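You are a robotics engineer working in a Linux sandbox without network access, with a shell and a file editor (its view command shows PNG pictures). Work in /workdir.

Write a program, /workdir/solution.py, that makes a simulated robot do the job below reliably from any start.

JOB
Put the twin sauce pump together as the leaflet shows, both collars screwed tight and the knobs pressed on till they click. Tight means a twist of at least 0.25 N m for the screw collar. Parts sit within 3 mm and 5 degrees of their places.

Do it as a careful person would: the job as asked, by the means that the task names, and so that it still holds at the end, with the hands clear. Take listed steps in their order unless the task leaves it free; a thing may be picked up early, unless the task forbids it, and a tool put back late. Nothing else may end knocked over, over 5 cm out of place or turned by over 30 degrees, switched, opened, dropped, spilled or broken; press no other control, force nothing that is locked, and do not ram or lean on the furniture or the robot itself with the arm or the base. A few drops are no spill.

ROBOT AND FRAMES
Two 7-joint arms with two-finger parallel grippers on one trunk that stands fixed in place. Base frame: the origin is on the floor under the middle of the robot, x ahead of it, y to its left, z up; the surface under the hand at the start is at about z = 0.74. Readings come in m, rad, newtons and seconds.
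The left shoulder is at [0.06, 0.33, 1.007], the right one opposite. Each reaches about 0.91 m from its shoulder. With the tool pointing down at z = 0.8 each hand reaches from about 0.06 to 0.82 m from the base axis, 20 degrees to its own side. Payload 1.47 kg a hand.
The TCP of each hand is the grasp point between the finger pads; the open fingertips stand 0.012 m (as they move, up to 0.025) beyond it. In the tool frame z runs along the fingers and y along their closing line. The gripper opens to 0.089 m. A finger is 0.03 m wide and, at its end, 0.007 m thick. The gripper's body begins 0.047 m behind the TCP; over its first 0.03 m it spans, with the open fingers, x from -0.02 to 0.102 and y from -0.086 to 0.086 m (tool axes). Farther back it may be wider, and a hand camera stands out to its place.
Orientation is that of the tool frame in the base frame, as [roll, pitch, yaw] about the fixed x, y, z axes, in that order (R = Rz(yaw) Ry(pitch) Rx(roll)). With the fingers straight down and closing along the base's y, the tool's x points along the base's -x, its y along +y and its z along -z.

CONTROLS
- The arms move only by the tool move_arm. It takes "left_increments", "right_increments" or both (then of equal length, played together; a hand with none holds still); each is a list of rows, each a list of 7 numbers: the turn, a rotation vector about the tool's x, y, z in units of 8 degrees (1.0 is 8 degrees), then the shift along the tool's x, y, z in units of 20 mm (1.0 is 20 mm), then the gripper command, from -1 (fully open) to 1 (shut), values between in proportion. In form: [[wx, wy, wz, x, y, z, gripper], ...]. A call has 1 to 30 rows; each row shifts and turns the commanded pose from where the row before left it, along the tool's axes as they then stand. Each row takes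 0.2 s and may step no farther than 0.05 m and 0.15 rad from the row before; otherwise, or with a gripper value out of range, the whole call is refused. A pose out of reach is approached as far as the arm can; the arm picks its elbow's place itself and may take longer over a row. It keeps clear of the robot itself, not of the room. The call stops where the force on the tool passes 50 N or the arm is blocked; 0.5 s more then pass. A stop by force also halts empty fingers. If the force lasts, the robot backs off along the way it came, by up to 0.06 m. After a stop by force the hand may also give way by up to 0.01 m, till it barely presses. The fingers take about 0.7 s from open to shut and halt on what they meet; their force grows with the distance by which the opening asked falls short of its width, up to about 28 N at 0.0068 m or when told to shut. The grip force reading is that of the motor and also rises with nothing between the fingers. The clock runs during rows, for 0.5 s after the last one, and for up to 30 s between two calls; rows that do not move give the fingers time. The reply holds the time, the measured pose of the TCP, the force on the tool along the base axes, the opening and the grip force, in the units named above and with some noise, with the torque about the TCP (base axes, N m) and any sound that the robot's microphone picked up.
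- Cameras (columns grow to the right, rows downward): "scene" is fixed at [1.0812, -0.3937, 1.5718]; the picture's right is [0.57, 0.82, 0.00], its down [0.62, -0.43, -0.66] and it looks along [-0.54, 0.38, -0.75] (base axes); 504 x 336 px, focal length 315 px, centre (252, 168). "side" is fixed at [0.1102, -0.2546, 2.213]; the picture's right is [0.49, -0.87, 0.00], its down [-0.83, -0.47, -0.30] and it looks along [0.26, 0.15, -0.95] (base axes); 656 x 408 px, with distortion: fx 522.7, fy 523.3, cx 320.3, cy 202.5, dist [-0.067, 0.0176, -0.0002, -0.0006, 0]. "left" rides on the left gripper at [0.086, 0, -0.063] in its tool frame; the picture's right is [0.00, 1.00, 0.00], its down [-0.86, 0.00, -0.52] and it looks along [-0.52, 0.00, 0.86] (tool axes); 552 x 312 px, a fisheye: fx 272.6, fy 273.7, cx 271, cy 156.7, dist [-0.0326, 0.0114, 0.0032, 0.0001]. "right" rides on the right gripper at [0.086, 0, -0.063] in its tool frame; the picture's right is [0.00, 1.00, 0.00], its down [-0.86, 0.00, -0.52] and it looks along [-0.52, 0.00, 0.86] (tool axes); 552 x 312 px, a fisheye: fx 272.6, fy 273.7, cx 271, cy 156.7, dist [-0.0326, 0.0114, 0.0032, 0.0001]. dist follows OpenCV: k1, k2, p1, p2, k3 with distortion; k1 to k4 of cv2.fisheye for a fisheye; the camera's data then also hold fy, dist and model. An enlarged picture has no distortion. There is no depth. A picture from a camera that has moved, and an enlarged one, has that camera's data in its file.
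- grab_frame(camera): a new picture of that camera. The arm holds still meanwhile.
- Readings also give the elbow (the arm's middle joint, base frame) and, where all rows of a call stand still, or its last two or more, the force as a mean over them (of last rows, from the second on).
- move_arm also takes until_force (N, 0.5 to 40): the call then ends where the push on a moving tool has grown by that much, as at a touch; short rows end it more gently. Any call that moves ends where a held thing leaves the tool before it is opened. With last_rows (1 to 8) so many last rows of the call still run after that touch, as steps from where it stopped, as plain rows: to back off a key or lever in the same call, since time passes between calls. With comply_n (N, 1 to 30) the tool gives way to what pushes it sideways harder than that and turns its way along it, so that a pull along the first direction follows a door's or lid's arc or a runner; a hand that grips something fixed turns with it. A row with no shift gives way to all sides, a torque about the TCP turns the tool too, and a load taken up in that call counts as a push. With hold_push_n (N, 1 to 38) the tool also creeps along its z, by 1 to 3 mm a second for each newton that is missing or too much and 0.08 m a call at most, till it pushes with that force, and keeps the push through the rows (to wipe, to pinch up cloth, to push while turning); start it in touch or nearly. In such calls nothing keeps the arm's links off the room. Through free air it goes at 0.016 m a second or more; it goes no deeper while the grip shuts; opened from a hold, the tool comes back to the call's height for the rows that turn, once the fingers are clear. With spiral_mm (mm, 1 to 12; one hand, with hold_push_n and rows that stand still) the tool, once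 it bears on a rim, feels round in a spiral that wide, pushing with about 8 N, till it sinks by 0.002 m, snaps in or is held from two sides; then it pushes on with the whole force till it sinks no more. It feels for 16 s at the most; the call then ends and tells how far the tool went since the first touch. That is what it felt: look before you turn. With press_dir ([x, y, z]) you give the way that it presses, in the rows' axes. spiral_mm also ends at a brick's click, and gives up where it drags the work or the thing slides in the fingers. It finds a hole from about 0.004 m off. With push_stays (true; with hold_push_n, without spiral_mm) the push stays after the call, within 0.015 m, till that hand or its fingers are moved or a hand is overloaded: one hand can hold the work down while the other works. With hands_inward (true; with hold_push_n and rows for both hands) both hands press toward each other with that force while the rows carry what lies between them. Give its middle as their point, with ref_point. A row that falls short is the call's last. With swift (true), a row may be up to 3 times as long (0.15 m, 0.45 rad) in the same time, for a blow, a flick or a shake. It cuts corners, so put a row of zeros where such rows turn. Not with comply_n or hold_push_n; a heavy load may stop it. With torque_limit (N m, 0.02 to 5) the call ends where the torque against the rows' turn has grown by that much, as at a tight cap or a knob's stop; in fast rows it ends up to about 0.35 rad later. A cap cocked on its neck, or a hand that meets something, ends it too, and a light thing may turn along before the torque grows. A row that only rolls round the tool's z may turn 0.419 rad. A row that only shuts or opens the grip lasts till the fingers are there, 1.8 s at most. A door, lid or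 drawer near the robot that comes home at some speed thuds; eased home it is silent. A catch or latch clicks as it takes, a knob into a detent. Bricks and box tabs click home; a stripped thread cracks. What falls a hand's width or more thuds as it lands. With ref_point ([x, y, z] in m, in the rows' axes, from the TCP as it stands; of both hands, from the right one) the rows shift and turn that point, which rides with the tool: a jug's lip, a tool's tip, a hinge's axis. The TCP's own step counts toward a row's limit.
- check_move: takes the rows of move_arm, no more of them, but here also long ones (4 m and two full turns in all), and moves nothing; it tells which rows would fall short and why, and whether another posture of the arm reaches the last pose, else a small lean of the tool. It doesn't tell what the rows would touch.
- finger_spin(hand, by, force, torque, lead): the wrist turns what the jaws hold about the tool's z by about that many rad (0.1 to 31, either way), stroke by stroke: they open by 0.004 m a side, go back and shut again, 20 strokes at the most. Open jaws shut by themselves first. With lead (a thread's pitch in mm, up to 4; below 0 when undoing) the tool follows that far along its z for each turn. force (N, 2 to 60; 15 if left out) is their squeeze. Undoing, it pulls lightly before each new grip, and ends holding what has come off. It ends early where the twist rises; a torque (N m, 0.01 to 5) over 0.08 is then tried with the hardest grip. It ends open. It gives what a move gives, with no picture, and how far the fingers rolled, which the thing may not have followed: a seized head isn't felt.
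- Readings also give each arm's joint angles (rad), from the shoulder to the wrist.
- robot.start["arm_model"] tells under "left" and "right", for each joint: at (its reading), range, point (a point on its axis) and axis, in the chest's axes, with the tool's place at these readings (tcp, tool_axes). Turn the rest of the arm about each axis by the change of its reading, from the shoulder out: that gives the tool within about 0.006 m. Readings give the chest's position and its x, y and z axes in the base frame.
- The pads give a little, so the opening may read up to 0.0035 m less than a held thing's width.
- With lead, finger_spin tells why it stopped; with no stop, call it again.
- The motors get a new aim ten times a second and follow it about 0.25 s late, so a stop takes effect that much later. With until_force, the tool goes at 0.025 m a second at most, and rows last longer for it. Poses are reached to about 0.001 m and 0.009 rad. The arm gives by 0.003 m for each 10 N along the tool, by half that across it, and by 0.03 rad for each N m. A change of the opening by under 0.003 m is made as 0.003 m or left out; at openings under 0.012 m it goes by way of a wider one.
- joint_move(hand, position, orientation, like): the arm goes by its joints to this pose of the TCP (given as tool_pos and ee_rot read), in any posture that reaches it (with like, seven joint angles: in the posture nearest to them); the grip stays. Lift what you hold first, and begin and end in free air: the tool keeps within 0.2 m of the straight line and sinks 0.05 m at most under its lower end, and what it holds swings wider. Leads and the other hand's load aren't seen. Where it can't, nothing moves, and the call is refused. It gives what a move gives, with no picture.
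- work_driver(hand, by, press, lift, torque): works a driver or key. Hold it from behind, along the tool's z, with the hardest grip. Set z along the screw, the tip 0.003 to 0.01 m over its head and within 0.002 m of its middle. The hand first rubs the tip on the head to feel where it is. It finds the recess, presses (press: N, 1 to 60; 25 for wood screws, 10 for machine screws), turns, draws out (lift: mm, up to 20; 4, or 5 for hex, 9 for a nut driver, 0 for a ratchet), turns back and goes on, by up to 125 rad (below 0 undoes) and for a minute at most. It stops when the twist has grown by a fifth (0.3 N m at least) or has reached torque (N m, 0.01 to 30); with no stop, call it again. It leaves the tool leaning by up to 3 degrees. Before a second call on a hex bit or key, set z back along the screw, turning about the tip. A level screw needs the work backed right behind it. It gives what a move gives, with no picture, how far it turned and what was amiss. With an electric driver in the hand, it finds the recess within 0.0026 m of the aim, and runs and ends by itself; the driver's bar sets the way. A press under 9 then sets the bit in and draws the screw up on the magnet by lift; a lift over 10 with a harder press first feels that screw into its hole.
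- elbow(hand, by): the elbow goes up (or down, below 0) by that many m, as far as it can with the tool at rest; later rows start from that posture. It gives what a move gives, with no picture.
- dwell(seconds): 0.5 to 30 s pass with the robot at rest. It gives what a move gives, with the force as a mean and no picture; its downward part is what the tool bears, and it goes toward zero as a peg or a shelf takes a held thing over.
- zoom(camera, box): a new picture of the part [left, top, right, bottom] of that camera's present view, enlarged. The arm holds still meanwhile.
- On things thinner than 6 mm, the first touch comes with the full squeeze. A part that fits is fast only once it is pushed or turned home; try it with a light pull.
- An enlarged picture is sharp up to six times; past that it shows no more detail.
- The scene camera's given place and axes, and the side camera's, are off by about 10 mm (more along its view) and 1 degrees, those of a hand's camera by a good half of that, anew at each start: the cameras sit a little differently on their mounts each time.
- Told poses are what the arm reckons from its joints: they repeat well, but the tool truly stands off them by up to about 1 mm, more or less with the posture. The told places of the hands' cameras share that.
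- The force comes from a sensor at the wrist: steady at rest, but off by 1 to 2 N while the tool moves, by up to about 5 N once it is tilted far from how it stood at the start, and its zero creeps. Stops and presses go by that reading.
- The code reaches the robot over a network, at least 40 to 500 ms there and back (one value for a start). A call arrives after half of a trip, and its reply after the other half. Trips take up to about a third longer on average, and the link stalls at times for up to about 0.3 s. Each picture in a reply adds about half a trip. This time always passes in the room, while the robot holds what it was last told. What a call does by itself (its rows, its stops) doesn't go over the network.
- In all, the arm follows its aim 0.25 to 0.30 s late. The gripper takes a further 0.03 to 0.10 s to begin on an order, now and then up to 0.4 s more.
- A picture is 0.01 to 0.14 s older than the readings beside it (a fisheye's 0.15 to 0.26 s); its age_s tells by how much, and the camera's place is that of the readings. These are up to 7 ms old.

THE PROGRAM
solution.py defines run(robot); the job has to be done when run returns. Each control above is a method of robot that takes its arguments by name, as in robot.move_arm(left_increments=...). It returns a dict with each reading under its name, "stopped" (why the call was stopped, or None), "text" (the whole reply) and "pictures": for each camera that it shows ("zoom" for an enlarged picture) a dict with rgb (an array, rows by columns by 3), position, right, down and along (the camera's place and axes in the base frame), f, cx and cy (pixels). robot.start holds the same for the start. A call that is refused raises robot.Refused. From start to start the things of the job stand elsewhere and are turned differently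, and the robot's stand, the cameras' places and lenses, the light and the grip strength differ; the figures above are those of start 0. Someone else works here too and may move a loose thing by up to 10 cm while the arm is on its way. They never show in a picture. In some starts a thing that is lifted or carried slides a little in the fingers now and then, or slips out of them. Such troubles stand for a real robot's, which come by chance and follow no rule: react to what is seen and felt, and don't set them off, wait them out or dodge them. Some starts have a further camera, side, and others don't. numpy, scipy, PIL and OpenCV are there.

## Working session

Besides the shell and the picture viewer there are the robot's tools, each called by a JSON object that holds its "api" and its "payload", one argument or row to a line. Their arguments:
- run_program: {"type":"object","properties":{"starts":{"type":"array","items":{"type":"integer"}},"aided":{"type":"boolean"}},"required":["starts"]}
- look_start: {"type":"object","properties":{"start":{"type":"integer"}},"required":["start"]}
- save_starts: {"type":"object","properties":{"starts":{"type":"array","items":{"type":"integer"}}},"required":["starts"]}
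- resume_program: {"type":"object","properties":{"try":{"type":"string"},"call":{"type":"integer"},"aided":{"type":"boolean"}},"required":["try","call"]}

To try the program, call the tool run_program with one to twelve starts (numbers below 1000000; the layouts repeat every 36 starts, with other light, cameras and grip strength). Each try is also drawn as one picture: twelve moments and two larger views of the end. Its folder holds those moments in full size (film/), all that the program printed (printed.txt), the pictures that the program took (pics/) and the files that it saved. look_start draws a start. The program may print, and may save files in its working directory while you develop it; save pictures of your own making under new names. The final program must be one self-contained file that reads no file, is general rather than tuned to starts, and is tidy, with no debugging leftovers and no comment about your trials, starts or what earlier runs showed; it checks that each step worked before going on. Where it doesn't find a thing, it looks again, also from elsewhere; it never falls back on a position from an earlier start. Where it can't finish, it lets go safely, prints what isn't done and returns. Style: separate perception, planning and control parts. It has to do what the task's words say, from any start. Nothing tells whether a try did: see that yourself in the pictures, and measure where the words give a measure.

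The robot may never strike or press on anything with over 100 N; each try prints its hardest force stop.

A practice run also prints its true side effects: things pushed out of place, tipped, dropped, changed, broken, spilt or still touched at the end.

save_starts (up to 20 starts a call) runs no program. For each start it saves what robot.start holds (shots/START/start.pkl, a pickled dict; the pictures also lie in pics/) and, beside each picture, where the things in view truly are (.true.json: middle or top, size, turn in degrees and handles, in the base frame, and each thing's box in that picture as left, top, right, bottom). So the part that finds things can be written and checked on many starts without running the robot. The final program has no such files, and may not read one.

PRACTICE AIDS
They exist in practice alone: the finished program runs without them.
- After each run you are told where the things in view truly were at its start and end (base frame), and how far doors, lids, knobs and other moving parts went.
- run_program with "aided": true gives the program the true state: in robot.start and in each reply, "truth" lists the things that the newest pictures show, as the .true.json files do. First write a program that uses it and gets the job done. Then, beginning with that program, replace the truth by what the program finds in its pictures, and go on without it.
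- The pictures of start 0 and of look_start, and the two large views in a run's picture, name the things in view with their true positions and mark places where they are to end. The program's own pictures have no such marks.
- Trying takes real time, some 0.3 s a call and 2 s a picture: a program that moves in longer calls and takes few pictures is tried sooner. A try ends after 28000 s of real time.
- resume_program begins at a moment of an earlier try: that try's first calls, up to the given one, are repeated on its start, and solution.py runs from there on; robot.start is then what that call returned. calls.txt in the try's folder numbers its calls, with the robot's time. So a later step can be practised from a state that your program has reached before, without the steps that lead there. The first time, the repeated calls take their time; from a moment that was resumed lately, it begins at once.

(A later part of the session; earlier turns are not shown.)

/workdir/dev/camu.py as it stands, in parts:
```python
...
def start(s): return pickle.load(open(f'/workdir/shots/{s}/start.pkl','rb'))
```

View /workdir/v/m.png

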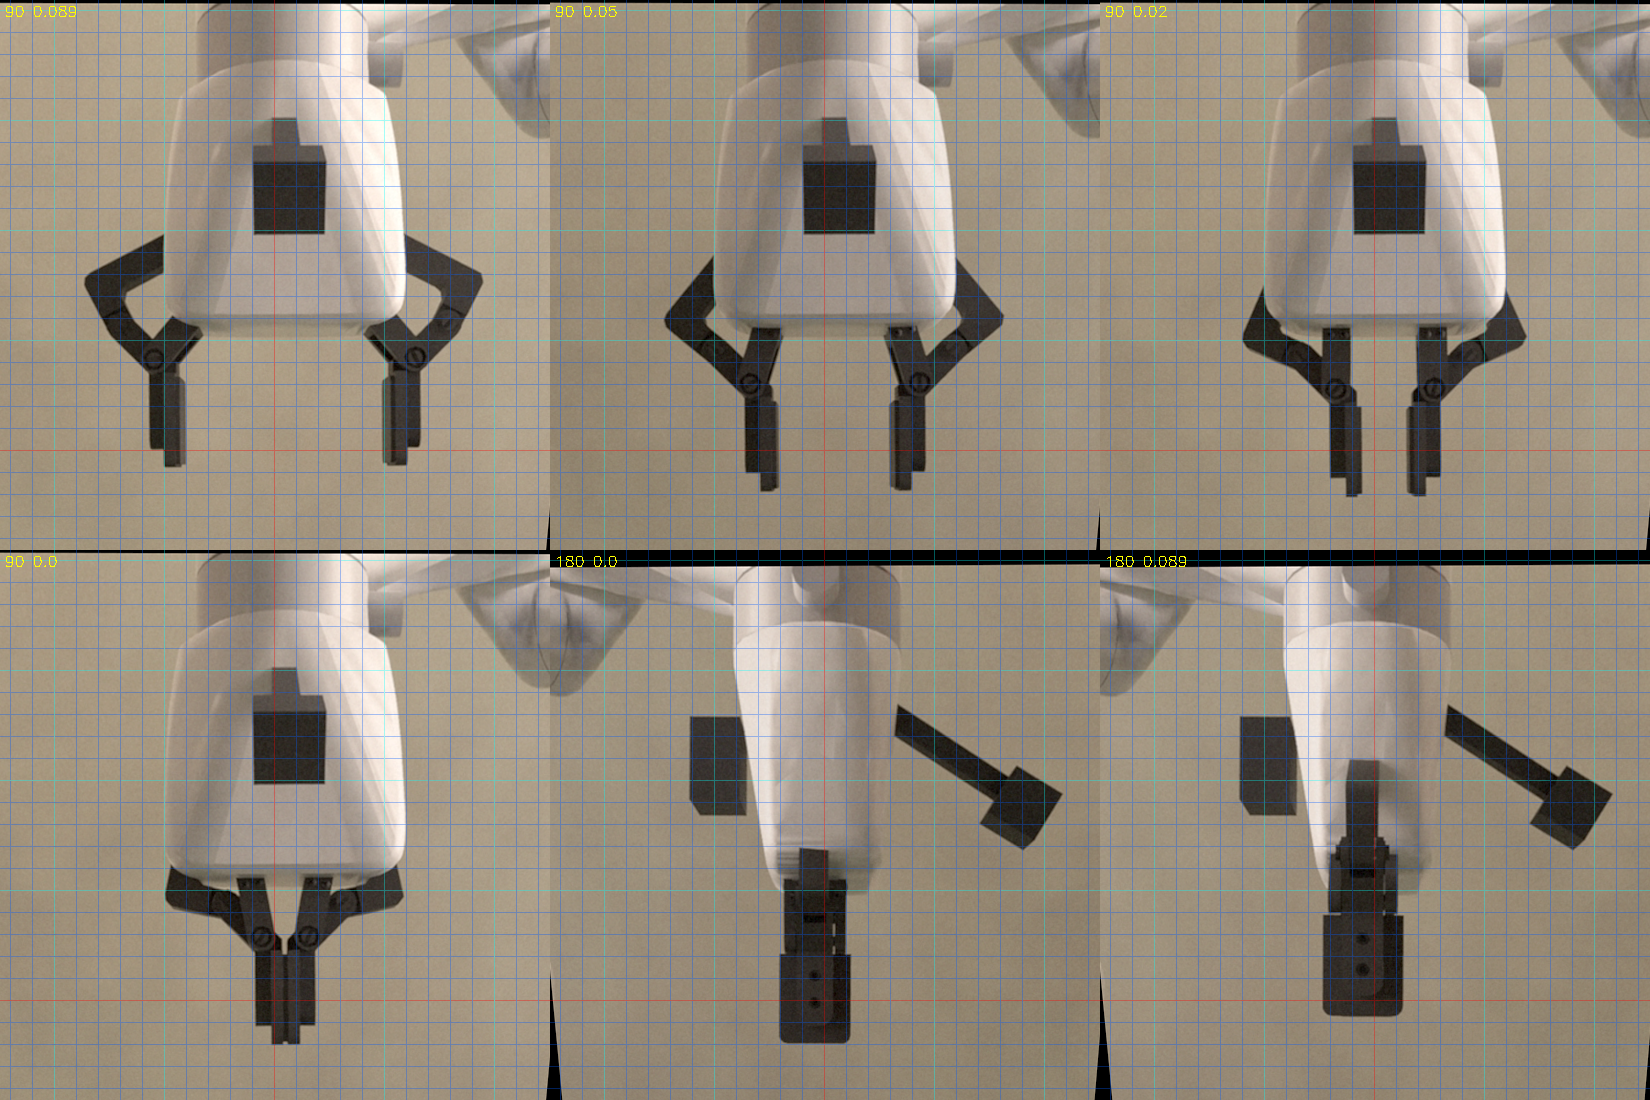

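```bash
cd /workdir; ls; wc -l dev/*
```

```text
dev
pics
runs
shots
solution.py
start0
v
   33 dev/ba.py
   22 dev/camu.py
   26 dev/d1.pkl
   14 dev/d1.py
   25 dev/d2.pkl
   10 dev/d2.py
   27 dev/d3.pkl
   28 dev/d3.py
   56 dev/dimfit.py
   21 dev/e1.py
   28 dev/e2.py
   26 dev/e3.py
   35 dev/e4.py
   14 dev/e5.py
   26 dev/e6.py
    8 dev/e7.py
   12 dev/grid.py
    9 dev/kin.py
   55 dev/lib0.py
   38 dev/lib1.py
   18 dev/mont.py
  531 total
```

```bash
cd /workdir; cat dev/lib0.py dev/lib1.py dev/camu.py dev/mont.py
```

```text
import numpy as np, cv2, pickle, time
from scipy.spatial.transform import Rotation as Rot
def rpy(e): return Rot.from_euler('xyz', e).as_matrix()
def Rz(a): return Rot.from_rotvec([0,0,a]).as_matrix()
DOWN=np.diag([-1.,1,-1])
def down(yaw=0,pitch=0):
    "yaw (deg) ccw from above; pitch (deg) about the tool y"
    return Rz(np.radians(yaw))@DOWN@Rot.from_rotvec([0,np.radians(pitch),0]).as_matrix()
class Bot:
    def __init__(s,robot):
        s.r=robot; s.last=robot.start; s.g={'left':-1.,'right':-1.}; s.log=[]
        for h in s.g:
            if s.last[h+'_finger_force']>3: s.g[h]=1.
            else: s.g[h]=float(np.clip(1-2*s.last[h+'_opening']/0.089,-1,1))
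    def pose(s,h): return np.array(s.last[h+'_tool_pos']), rpy(s.last[h+'_ee_rot'])
    def call(s,name,**k):
        r=getattr(s.r,name)(**k)
        if 'left_tool_pos' in r: s.last=r
        return r
    def rows(s,h,p,R,step=0.04,rstep=0.14,grip=None):
        p0,R0=s.pose(h); p=p0 if p is None else np.array(p,float); R=R0 if R is None else R
        w=Rot.from_matrix(R0.T@R).as_rotvec()
        n=max(1,int(np.ceil(max(np.linalg.norm(p-p0)/step,np.linalg.norm(w)/rstep))))
        if grip is not None: s.g[h]=grip
        out=[]
        for i in range(n):
            Ri=R0@Rot.from_rotvec(w*i/n).as_matrix()
            out.append([*(w/n/np.radians(8)),*(Ri.T@(p-p0)/n/0.02),s.g[h]])
        return [[float(x) for x in r] for r in out]
    def go(s,h,p=None,R=None,step=0.04,rstep=0.14,grip=None,**k):
        rows=s.rows(h,p,R,step,rstep,grip)
        for i in range(0,len(rows),30):
            r=s.call('move_arm',**{h+'_increments':rows[i:i+30]},**k)
            if r['stopped']: print("STOP",r["stopped"][:70]);break
        return r
    def grip(s,h,w=None,g=None):
        s.g[h]=float(1-2*w/0.089) if g is None else g
        return s.call('move_arm',**{h+'_increments':[[0,0,0,0,0,0,s.g[h]]]})
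    def show(s,h,tag=''):
        L=s.last; print(tag,'t',L['clock'],'p',L[h+'_tool_pos'],'r',L[h+'_ee_rot'],'F',L[h+'_ft_force'],L.get(h+'_mean force'),'T',L[h+'_ft_torque'],'open',L[h+'_opening'],L[h+'_finger_force'], s.extra())
    def extra(s):
        return [l[:150] for l in s.last["text"].split("\n") if not l.startswith(("stopped in","left joints","right joints",'left_','right_','clock','chest'))]
    def shot(s,h,box=None,tag=''):
        r=s.call('grab_frame',camera=h) if box is None else s.call('zoom',camera=h,box=[int(round(b)) for b in box])
        p=list(r['pictures'].values())[0]
        s.log.append(dict(tag=tag,cam=h,box=box,pic=p,truth=r.get('truth'),state={k:v for k,v in s.last.items() if k not in('pictures','truth','text')}))
        return p
    def save(s): pickle.dump(s.log,open('log.pkl','wb'))
    def px(s,h,P):
        p,R=s.pose(h); c=p+R@np.array([0.086,0,-0.063]); A=R@np.array([[0,1,0],[-0.857,0,-0.5153],[-0.5153,0,0.857]]).T
        q=A.T@(np.array(P)-c); th=np.arctan2(np.hypot(q[0],q[1]),q[2]); d=th*(1-0.0326*th**2+0.0114*th**4+0.0032*th**6)/max(np.hypot(q[0],q[1]),1e-9)
        return np.array([271+272.6*q[0]*d,156.7+273.7*q[1]*d]),np.linalg.norm(q)
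    def look(s,h,P,rad,tag=''):
        u,d=s.px(h,P); r=max(rad/d*272,46)
        return s.shot(h,[max(0,u[0]-r),max(0,u[1]-r),min(552,u[0]+r),min(312,u[1]+r)],tag)
def turn(axis, angle):
    axis=np.asarray(axis,float); K=np.cross(np.eye(3),axis); a=np.asarray(angle,float)[...,None,None]
    return np.eye(3)+np.sin(a)*K+(1-np.cos(a))*(K@K)
def unit(v): return v/np.linalg.norm(v,axis=-1,keepdims=True)
class Kin:
    def __init__(s,start,h):
        m=start['arm_model'][h]; c=np.array(start['chest position'])
        s.at=np.array(m['at']); s.pt=np.array(m['point'])+c; s.ax=unit(np.array(m['axis'])); s.tcp=np.array(m['tcp'])+c; s.R=np.array(m['tool_axes']).T
        s.lim=np.array(m['range']); s.side=1 if h=='left' else -1
    def fk(s,q):
        R=np.broadcast_to(np.eye(3),q.shape[:-1]+(3,3)); t=np.zeros(q.shape[:-1]+(3,)); P=[];A=[]
        for i in range(7):
            P.append(R@s.pt[i]+t); A.append(R@s.ax[i]); R=R@turn(s.ax[i],q[...,i]-s.at[i]); t=P[-1]-R@s.pt[i]
        return np.stack(P,-2),np.stack(A,-2),R@s.tcp+t,R@s.R
    def ik(s,p,R,sw=0.):
        p=np.atleast_2d(p); R=R.reshape(-1,3,3); n=len(p); sw=np.broadcast_to(sw,(n,))
        d=p-s.pt[0]; az=np.arctan2(d[:,1],d[:,0]); yaw=np.arctan2(-R[:,1,0],-R[:,0,0])
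        q=np.tile([0,.3,0,1.6,0,1.2,0],(n,1)); q[:,0]=-s.side*az; q[:,6]=s.side*(yaw-az)%(2*np.pi)-np.pi
        for it in range(30):
            P,A,t,Q=s.fk(q); w=unit(P[:,4]-P[:,0]); l=unit(np.cross([0,0,1.],w)); nn=l*np.cos(sw)[:,None]+s.side*np.cross(w,l)*np.sin(sw)[:,None]
            e=np.c_[p-t,.3*Rot.from_matrix(R@Q.transpose(0,2,1)).as_rotvec(),-.3*((P[:,3]-P[:,0])*nn).sum(1)]
            J=np.concatenate([np.cross(A,t[:,None]-P),.3*A,.3*(np.cross(A,P[:,3:4]-P)*nn[:,None]).sum(2,keepdims=True)*(np.arange(7)<3)[:,None]],2)
            dq=np.linalg.solve(J@J.transpose(0,2,1)+2e-4*np.eye(7),J@e[...,None])[...,0]
            q=q+dq*np.minimum(1,.5/abs(dq).max(1,keepdims=True)); q[:,6]=(q[:,6]+np.pi)%(2*np.pi)-np.pi
        return q,np.linalg.norm(e[:,:6],axis=1)
def tip(w): return .012+np.sqrt(.055**2-(.0355-(.089-w)/2)**2)-.042
def jm(b,h,p,R,sw=0.):
    k=Kin(b.r.start if 'arm_model' in b.r.start else pickle.load(open('/workdir/shots/0/start.pkl','rb')),h); q,e=k.ik(np.array(p,float),R,sw); t0=b.last['clock']
    r=b.call('joint_move',hand=h,position=[float(x) for x in p],orientation=[float(x) for x in Rot.from_matrix(R).as_euler('xyz')],like=[float(x) for x in q[0]])
    print('jm',round(r['clock']-t0,1),'s ikerr',round(e[0],4),'dq',np.round(r[h+'_joint angles']-q[0],2),'dp',np.round((r[h+'_tool_pos']-np.array(p))*1000,1),r['stopped'],b.extra())
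def fine(b,h,p,R,n=2,**k):
    for i in range(n):
        b.go(h,p,R,**k)
        if np.linalg.norm(b.pose(h)[0]-p)<0.0003: break
    print('   fine',np.round((b.pose(h)[0]-p)*1000,1),np.round(Rot.from_matrix(b.pose(h)[1].T@R).as_rotvec()*1000))
def tr(b,name,h='left'):
    r=b.call('grab_frame',camera='scene'); 
    print('   truth',[(t['name'],t['centre'],t['yaw'],t['tilt']) for t in r['truth'] if name in t['name']] if isinstance(r['truth'],list) else [(t['name'],t['centre'],t['yaw'],t['tilt']) for t in r['truth']['things'] if name in t['name']])
import numpy as np, cv2, pickle, json, glob
def project(p,P):
    A=np.array([p['right'],p['down'],p['along']]); q=(np.asarray(P)-p['position'])@A.T
    m=p.get('model')
    if m=='fisheye':
        r=np.hypot(q[...,0],q[...,1]); th=np.arctan2(r,q[...,2]); k=p['dist']; d=th*(1+k[0]*th**2+k[1]*th**4+k[2]*th**6+k[3]*th**8)/np.maximum(r,1e-9)
        return np.stack([p['cx']+p['f']*q[...,0]*d,p['cy']+p['fy']*q[...,1]*d],-1)
    x,y=q[...,0]/q[...,2],q[...,1]/q[...,2]
    if m=='radial':
        k=p['dist']; r2=x*x+y*y; s=1+k[0]*r2+k[1]*r2**2
        x,y=x*s+2*k[2]*x*y+k[3]*(r2+2*x*x),y*s+k[2]*(r2+2*y*y)+2*k[3]*x*y
    return np.stack([p['cx']+p['f']*x,p['cy']+p.get('fy',p['f'])*y],-1)
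def ortho(p,z,x0,x1,y0,y1,res):
    X,Y=np.meshgrid(np.arange(x1,x0,-res),np.arange(y1,y0,-res),indexing='ij')
    uv=project(p,np.stack([X,Y,np.full_like(X,z)],-1)).astype(np.float32)
    return cv2.remap(p['rgb'],uv[...,0],uv[...,1],cv2.INTER_LINEAR)
def truth(s):
    d={}
    for f in glob.glob(f'/workdir/shots/{s}/pics/*.true.json'):
        for t in json.load(open(f))['things']: d[(t['name'],tuple(t['centre']))]=t
    return list(d.values())
def start(s): return pickle.load(open(f'/workdir/shots/{s}/start.pkl','rb'))
import sys,pickle,numpy as np,cv2
from PIL import Image
def mont(ims,cols,size=None,out='/workdir/v/m.png',labels=None):
    T=[]
    size=size or (max(i.shape[1] for i in ims),max(i.shape[0] for i in ims))
    for k,i in enumerate(ims):
        if i.ndim==2: i=np.dstack([i]*3)
        s=min(size[0]/i.shape[1],size[1]/i.shape[0]); j=cv2.resize(i,None,fx=s,fy=s,interpolation=cv2.INTER_AREA if s<1 else cv2.INTER_CUBIC)[:size[1],:size[0]]
        t=np.zeros((size[1],size[0],3),np.uint8); t[:j.shape[0],:j.shape[1]]=j
        if labels: cv2.putText(t,str(labels[k]),(4,16),0,0.5,(255,255,0),1)
        T.append(t)
    while len(T)%cols: T.append(np.zeros_like(T[0]))
    Image.fromarray(np.vstack([np.hstack(T[i:i+cols]) for i in range(0,len(T),cols)])).save(out)
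if __name__=='__main__':
    import glob
    run=sorted(glob.glob(f'/workdir/runs/{sys.argv[1]}*'))[0]
    L=pickle.load(open(run+'/log.pkl','rb')); idx=eval(sys.argv[2]); cols=int(sys.argv[3]); sz=eval(sys.argv[4]) if len(sys.argv)>4 else None
    mont([L[i]['pic']['rgb'] for i in idx],cols,sz,labels=[f"{i} {L[i]['tag']}" for i in idx],out=sys.argv[5] if len(sys.argv)>5 else '/workdir/v/m.png')
```

View /workdir/start0/pics/000_side.png

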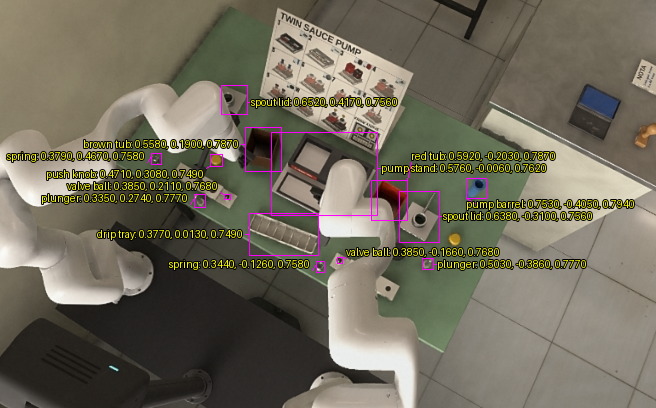

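View /workdir/start0/pics/000_scene.png

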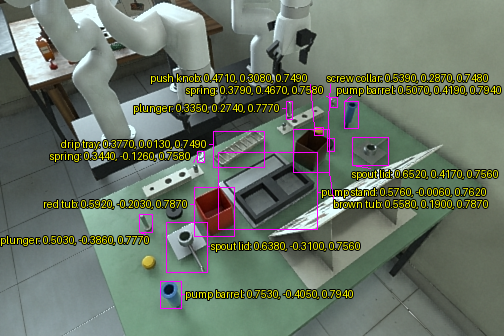

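```bash
cd /workdir; cat dev/dimfit.py dev/d3.py; cat dev/e2.py; python3 -c "
import pickle,numpy as np
np.set_printoptions(precision=4,suppress=True)
s=pickle.load(open('shots/0/start.pkl','rb'))
print(s.keys()); print(s['arm_model']); print({k:(v if k!='rgb' else v.shape) for k,v in s['pictures']['left'].items()})
"
```

```text
import pickle,numpy as np,cv2
from scipy.spatial.transform import Rotation as Rot
from scipy.optimize import least_squares
from mont import mont
CAM=['c0','c1','c2','c3','c4','c5','fs']
def cam(p,d):
    A=np.array([p['right'],p['down'],p['along']]); U,_,Wt=np.linalg.svd(A); A=U@Wt
    return p['position']+A.T@np.array([d['c0'],d['c1'],d['c2']]), Rot.from_rotvec([d['c3'],d['c4'],d['c5']]).as_matrix().T@A
def proj(p,d,P):
    c,A=cam(p,d); q=(P-c)@A.T; f=p['f']*(1+d['fs'])
    return np.c_[p['cx']-.5+d.get('ox',0)+f*q[:,0]/q[:,2],p['cy']-.5+d.get('oy',0)+f*q[:,1]/q[:,2]]
def seg(a,b,n=20,side=None):
    a,b=np.array(a,float),np.array(b,float); t=np.linspace(.08,.92,n)[:,None]
    return a+t*(b-a),np.tile((b-a)/np.linalg.norm(b-a),(n,1)),np.tile(np.zeros(3) if side is None else side,(n,1))
def rect(cx,cy,hx,hy,z,s=0,n=20):
    C=[(cx-hx,cy-hy,z),(cx+hx,cy-hy,z),(cx+hx,cy+hy,z),(cx-hx,cy+hy,z)]; N=np.array([(0,-1,0),(1,0,0),(0,1,0),(-1,0,0)])*s
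    return [seg(C[i],C[(i+1)%4],n,N[i]) for i in range(4)]
def circ(r,z,s=0,n=48,cx=0,cy=0):
    a=np.arange(n)*2*np.pi/n; e=np.c_[np.cos(a),np.sin(a),0*a]
    return [(e*r+[cx,cy,z],np.c_[-e[:,1],e[:,0],0*a],e*s)]
def world(E,d):
    R=Rot.from_rotvec([0,0,d['yaw']]).as_matrix(); P,T,N=[np.vstack([e[k] for e in E]) for k in range(3)]
    return P@R.T+[d['x'],d['y'],d['z']],T@R.T,N@R.T
def search(img,uv,nrm,w):
    t=np.arange(-w-1,w+1.01,.5); tg=np.c_[-nrm[:,1],nrm[:,0]]; pr=0
    for o in(-2,-1,0,1,2):
        S=(uv[:,None]+t[None,:,None]*nrm[:,None]+o*tg[:,None]).astype(np.float32)
        pr=pr+cv2.remap(img,S[...,0],S[...,1],cv2.INTER_CUBIC,borderMode=cv2.BORDER_REPLICATE)/5
    g=np.linalg.norm(pr[:,2:]-pr[:,:-2],axis=2); t=t[1:-1]
    pk=(g[:,1:-1]>=g[:,2:])&(g[:,1:-1]>=g[:,:-2]); sc=pk*g[:,1:-1]*np.exp(-.5*(t[1:-1]/(.7*w))**2)
    k=sc.argmax(1)+1; i=np.arange(len(k)); a,b,c=g[i,k-1],g[i,k],g[i,k+1]
    off=t[k]+.5*np.clip(.5*(a-c)/np.minimum(a-2*b+c,-1e-9),-1,1)
    return off,b*(sc.max(1)>0)
def fit(model,d,free,pics,sched=(10,6,4,3,2,2),show=None,g0=6):
    d=dict(d); imgs=[cv2.GaussianBlur(p['rgb'].astype(np.float32),(0,0),.7) for p in pics]
    for w in sched:
        obs=[]
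        for p,img in zip(pics,imgs):
            c,_=cam(p,d); P,T,N=world(model(d,c),d); uv=proj(p,d,P); tg=proj(p,d,P+1e-4*T)-uv; tg/=np.linalg.norm(tg,axis=1)[:,None]; n=np.c_[-tg[:,1],tg[:,0]]
            ok=(uv>3).all(1)&(uv<548).all(1)&(((c-P)*N).sum(1)<=0)
            off,g=search(img,uv,n,w); obs.append((uv+off[:,None]*n,n,ok*np.clip(g/g0-.3,0,1)))
        def res(x):
            e=dict(d,**dict(zip(free,x)))
            return np.concatenate([(((proj(p,e,world(model(e,cam(p,e)[0]),e)[0])-t)*n).sum(1)*wt)[wt>0] for p,(t,n,wt) in zip(pics,obs)])
        r=least_squares(res,[d[k] for k in free],loss='cauchy',f_scale=w/5,x_scale=1e-3,diff_step=None,max_nfev=15); d.update(zip(free,r.x))
    print(" ".join(f"{k}={d[k]*1000:.2f}" for k in free),'med px',round(np.median(abs(r.fun)),2),len(r.fun))
    if show:
        ims=[]
        for p,(t,n,wt) in zip(pics,obs):
            im=cv2.resize(p['rgb'],None,fx=2,fy=2,interpolation=cv2.INTER_CUBIC)
            for u,k in zip(proj(p,d,world(model(d,cam(p,d)[0]),d)[0]),wt):
                if k>0: cv2.circle(im,(int(u[0]*32+8),int(u[1]*32+8)),24,(255,0,255),-1,cv2.LINE_AA,4)
            ims.append(im)
        mont(ims[:show],min(show,3),(552,552))
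    return d
def mm(**k): return {a:b/1000 for a,b in k.items()}
from dimfit import *
L=pickle.load(open('../runs/005_start0/log.pkl','rb'))
pics=[l['pic'] for l in L if l['tag']=='stand']
exec(open('d1.py').read().split('\n')[3]+'\n'+open('d1.py').read().split('\n')[4])
d=pickle.load(open('d2.pkl','rb'))
d.update(mm(px=124,py=102,fx=115,fy=55,bu=60,bx=43.5,by=43.5,fv=42.6,bv=42.6,tv=-63,tx=108.3,ix=101.5,ty=34.5,iy=28.5,c2=0.3))
dims='fv fx fy bv bx by tv tx ty tz ix iy pz py px'.split()
d=fit(stand,d,CAM[:6]+['x','y','yaw','z']+dims,pics,(6,4,3,2,2))
pickle.dump(d,open('d3.pkl','wb'))
C={k:d[k] for k in CAM}
g=lambda t:[l['pic'] for l in L if l['tag']==t]
def tray(d,c): return rect(0,0,d['a'],d['b'],d['h'],1)+[seg((k*d['s'],-.02,d['hr']),(k*d['s'],.02,d['hr']),4) for k in range(-3,4) if 0]
fit(tray,dict(C,x=.377,y=.013,z=.74,yaw=np.radians(-82),**mm(a=100,b=27,h=18,s=25,hr=15)),['x','y','yaw','a','b','h'],g('tray'),(6,4,2,2))
def lid(d,c): return rect(0,0,d['a'],d['a'],d['pz'],1)+circ(d['ro'],d['h'],1)+circ(d['ri'],d['h'],-1)
P=[L[i]['pic'] for i in(38,42,43,46,47)]
e=fit(lid,dict(C,x=.6486+.007,y=.384,z=.74,yaw=np.radians(-174),**mm(a=44,pz=7,ro=19,ri=15,h=33)),['x','y','yaw'],P,(10,6,4))
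e=fit(lid,e,['x','y','yaw','a','pz','ro','ri','h'],P,(5,4,3,2,2))
def rings(d,c): return sum([circ(d[f'r{i}'],d[f'h{i}'],s) for i,s in enumerate(d['S'])],[])
def ring(tag,x,y,spec,free):
    e=dict(C,x=x,y=y,z=.74,yaw=0,S=[s[2] for s in spec])
    for i,s in enumerate(spec): e[f'r{i}']=s[0]/1000; e[f'h{i}']=s[1]/1000
    print(tag); e=fit(rings,e,['x','y'],g(tag),(10,6,4)); return fit(rings,e,['x','y']+free.split(),g(tag),(5,4,3,2,2),show=3)
ring('barrel',.507,.419,[(18,108,1),(13,108,0),(11.5,106,-1)],'r0 r1 r2 h0 h1 h2')
ring('collar',.539,.287,[(25,17,1),(6,17,-1)],'r0 r1 h0 h1')
ring('knob',.471,.308,[(17,15,1),(13,19,0)],'r0 r1 h0 h1')
ring('plunger',.335,.274,[(4,75,0),(11,8,1)],'r0 r1 h0 h1')
def tub(d,c): return rect(0,0,d['a'],d['a'],d['h'],1)+rect(0,0,d['b'],d['b'],d['h'],-1)
fit(tub,dict(C,x=.558,y=.19,z=.74,yaw=np.radians(-74),**mm(a=42,b=39.5,h=95)),['x','y','yaw','a','b','h'],g('tub'),(6,4,3,2))
def run(robot):
    b=Bot(robot); h='left'
    b.go('right',[0.35,-0.45,1.05]); b.show('right')
    C=np.array([0.60,0.0,0.76])
    def view(yaw,pitch,C,d,tag,rad=0.13,ang=15):
        R=down(yaw,pitch); ray=R@np.array([-np.sin(np.radians(ang)),0,np.cos(np.radians(ang))])
        p=C-d*ray-R@np.array([0.086,0,-0.063])
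        b.go(h,p,R); b.call('dwell',seconds=0.5); b.show(h,tag); print(b.last['left_joint angles'],b.last['left_elbow'])
        b.look(h,C,rad,tag)
    for yaw,pitch in ((0,0),(0,-20),(45,0),(90,0),(90,20),(90,-20),(135,0),(180,0),(180,15),(225,0),(270,0),(270,-15),(270,15),(300,0)):
        view(yaw,pitch,C,0.32,'stand')
    for w in (0.089,0.06,0.04,0.02,0.0):
        b.grip(h,w); b.show(h,w); b.shot(h,[110,170,440,312],tag='fingers')
        if w<0.05: b.shot(h,[200,180,340,312],tag='fingers')
    b.grip(h,0.089)
    for yaw in (270,180,90):
        view(yaw,0,np.array([0.377,0.013,0.75]),0.26,'tray',0.11)
    for yaw,ang in ((45,30),(135,30),(180,5)):
        view(yaw,0,np.array([0.42,0.27,0.76]),0.28,'rack',0.12,ang)
        for n,P,r in (('ball',[0.385,0.211,0.768],0.03),('knob',[0.471,0.308,0.749],0.03),('collar',[0.539,0.287,0.748],0.04),('plunger',[0.335,0.274,0.777],0.05)):
            u,_=b.px(h,P)
            if 0<u[0]<552 and 0<u[1]<312: b.look(h,P,r,n)
    for yaw,ang in ((170,5),(90,25),(45,30)):
        view(yaw,0,np.array([0.58,0.36,0.78]),0.28,'lid',0.12,ang)
        for n,P,r in (('lid',[0.652,0.40,0.756],0.085),('barrel',[0.507,0.419,0.81],0.06),('tub',[0.558,0.19,0.81],0.08),('spring',[0.379,0.467,0.758],0.03)):
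            u,_=b.px(h,P)
            if 0<u[0]<552 and 0<u[1]<312: b.look(h,P,r,n)
    b.save()
dict_keys(['stopped', 'text', 'clock', 'left_tool_pos', 'left_ee_rot', 'left_ft_force', 'left_ft_torque', 'left_opening', 'left_finger_force', 'left_joint angles', 'left_elbow', 'right_tool_pos', 'right_ee_rot', 'right_ft_force', 'right_ft_torque', 'right_opening', 'right_finger_force', 'right_joint angles', 'right_elbow', 'chest position', 'chest axes', 'pictures', 'arm_model'])
{'left': {'at': [0.68574, -0.28955, -0.25412, 2.07904, -0.07295, 1.34425, -2.68344], 'range': [[-3.05433, 3.05433], [-2.02458, 2.05949], [-3.05433, 3.05433], [-0.05236, 3.15905], [-3.05433, 3.05433], [-1.65806, 3.10669], [-3.05433, 3.05433]], 'point': [[0.06, 0.33, 0.0], [0.06, 0.33, 0.0], [-0.0048, 0.383, 0.2808], [0.0413, 0.3624, 0.2953], [0.3587, 0.2121, 0.2936], [0.3587, 0.2121, 0.2936], [0.4268, 0.1784, 0.1965]], 'axis': [[0.0, 0.0, -1.0], [0.6332, 0.774, 0.0], [0.221, -0.1808, -0.9584], [0.4265, 0.9017, -0.0718], [-0.8738, 0.4312, 0.225], [0.4424, 0.8968, -0.0007], [0.0006, 0.0005, 1.0]], 'slides': [False, False, False, False, False, False, False], 'tcp': [0.4267, 0.1783, 0.0467], 'tool_axes': [[-1.0, 0.0001, 0.0006], [0.0001, 1.0, -0.0005], [-0.0006, -0.0005, -1.0]]}, 'right': {'at': [0.9231, -0.15725, -0.41836, 2.10923, -0.06964, 1.17757, -2.60752], 'range': [[-3.05433, 3.05433], [-2.02458, 2.05949], [-3.05433, 3.05433], [-0.05236, 3.15905], [-3.05433, 3.05433], [-1.65806, 3.10669], [-3.05433, 3.05433]], 'point': [[0.06, -0.33, 0.0], [0.06, -0.33, 0.0], [0.0323, -0.3666, 0.2894], [0.0779, -0.3417, 0.2969], [0.3781, -0.1696, 0.2369], [0.3781, -0.1696, 0.2369], [0.4434, -0.1309, 0.1399]], 'axis': [[0.0, 0.0, 1.0], [-0.7975, 0.6033, 0.0], [-0.0945, -0.1249, 0.9877], [-0.4866, 0.8713, 0.0637], [0.7941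, 0.4715, -0.3836], [-0.5108, 0.8597, -0.0007], [0.0, -0.0008, -1.0]], 'slides': [False, False, False, False, False, False, False], 'tcp': [0.4434, -0.131, -0.0099], 'tool_axes': [[-1.0, -0.0021, 0.0001], [-0.0021, 1.0, -0.0008], [0.0, -0.0008, -1.0]]}}
{'position': array([0.3404, 0.1785, 1.1173]), 'right': array([0.0017, 1.    , 0.0003]), 'down': array([ 0.857 , -0.0016,  0.5153]), 'along': array([ 0.5153, -0.0007, -0.857 ]), 'f': 272.6, 'cx': 271.0, 'cy': 156.7, 'fy': 273.7, 'dist': array([-0.0326,  0.0114,  0.0032,  0.0001]), 'model': 'fisheye', 'age_s': 0.167, 'rgb': (312, 552, 3)}
```

```bash
cd /workdir; python3 -c "
import pickle
L=pickle.load(open('runs/005_start0/log.pkl','rb'))
print([(i,l['tag']) for i,l in enumerate(L)])
for r in ('006','008','009','010'):
    L=pickle.load(open(f'runs/{r}_start0/log.pkl','rb'))
    print(r,[(i,l['tag']) for i,l in enumerate(L)])
"; python3 dev/mont.py 005 "[0,4,22,25,26,27,28,29,38,39,40,41]" 4 "(380,380)"
```

```text
[(0, 'stand'), (1, 'stand'), (2, 'stand'), (3, 'stand'), (4, 'stand'), (5, 'stand'), (6, 'stand'), (7, 'stand'), (8, 'stand'), (9, 'stand'), (10, 'stand'), (11, 'stand'), (12, 'stand'), (13, 'stand'), (14, 'fingers'), (15, 'fingers'), (16, 'fingers'), (17, 'fingers'), (18, 'fingers'), (19, 'fingers'), (20, 'fingers'), (21, 'fingers'), (22, 'tray'), (23, 'tray'), (24, 'tray'), (25, 'rack'), (26, 'ball'), (27, 'knob'), (28, 'collar'), (29, 'plunger'), (30, 'rack'), (31, 'ball'), (32, 'knob'), (33, 'collar'), (34, 'plunger'), (35, 'rack'), (36, 'ball'), (37, 'plunger'), (38, 'lid'), (39, 'barrel'), (40, 'tub'), (41, 'spring'), (42, 'lid'), (43, 'lid'), (44, 'barrel'), (45, 'spring'), (46, 'lid'), (47, 'lid'), (48, 'barrel'), (49, 'tub'), (50, 'spring')]
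006 [(0, 'tray pre'), (1, 'tray held'), (2, 'tray above'), (3, 'tray down'), (4, 'brown pre'), (5, 'brown held'), (6, 'brown above'), (7, 'brown down'), (8, 'lid pre'), (9, 'lid held'), (10, 'lid above'), (11, 'lid down')]
008 [(0, 'barrel held'), (1, 'barrel other'), (2, 'barrel above'), (3, 'barrel after'), (4, 'ball held'), (5, 'ball other'), (6, 'ball above'), (7, 'ball after'), (8, 'spring held'), (9, 'spring other'), (10, 'spring above'), (11, 'spring after'), (12, 'plunger held'), (13, 'plunger other'), (14, 'plunger above'), (15, 'plunger after'), (16, 'collar held'), (17, 'collar other')]
009 [(0, 'above'), (1, 'above'), (2, 'down'), (3, 'spun'), (4, 'spun'), (5, 'spun'), (6, 'spun')]
010 [(0, 'rod'), (1, 'under'), (2, 'above'), (3, 'above'), (4, 'down'), (5, 'down'), (6, 'down'), (7, 'down'), (8, 'down'), (9, 'after')]
```

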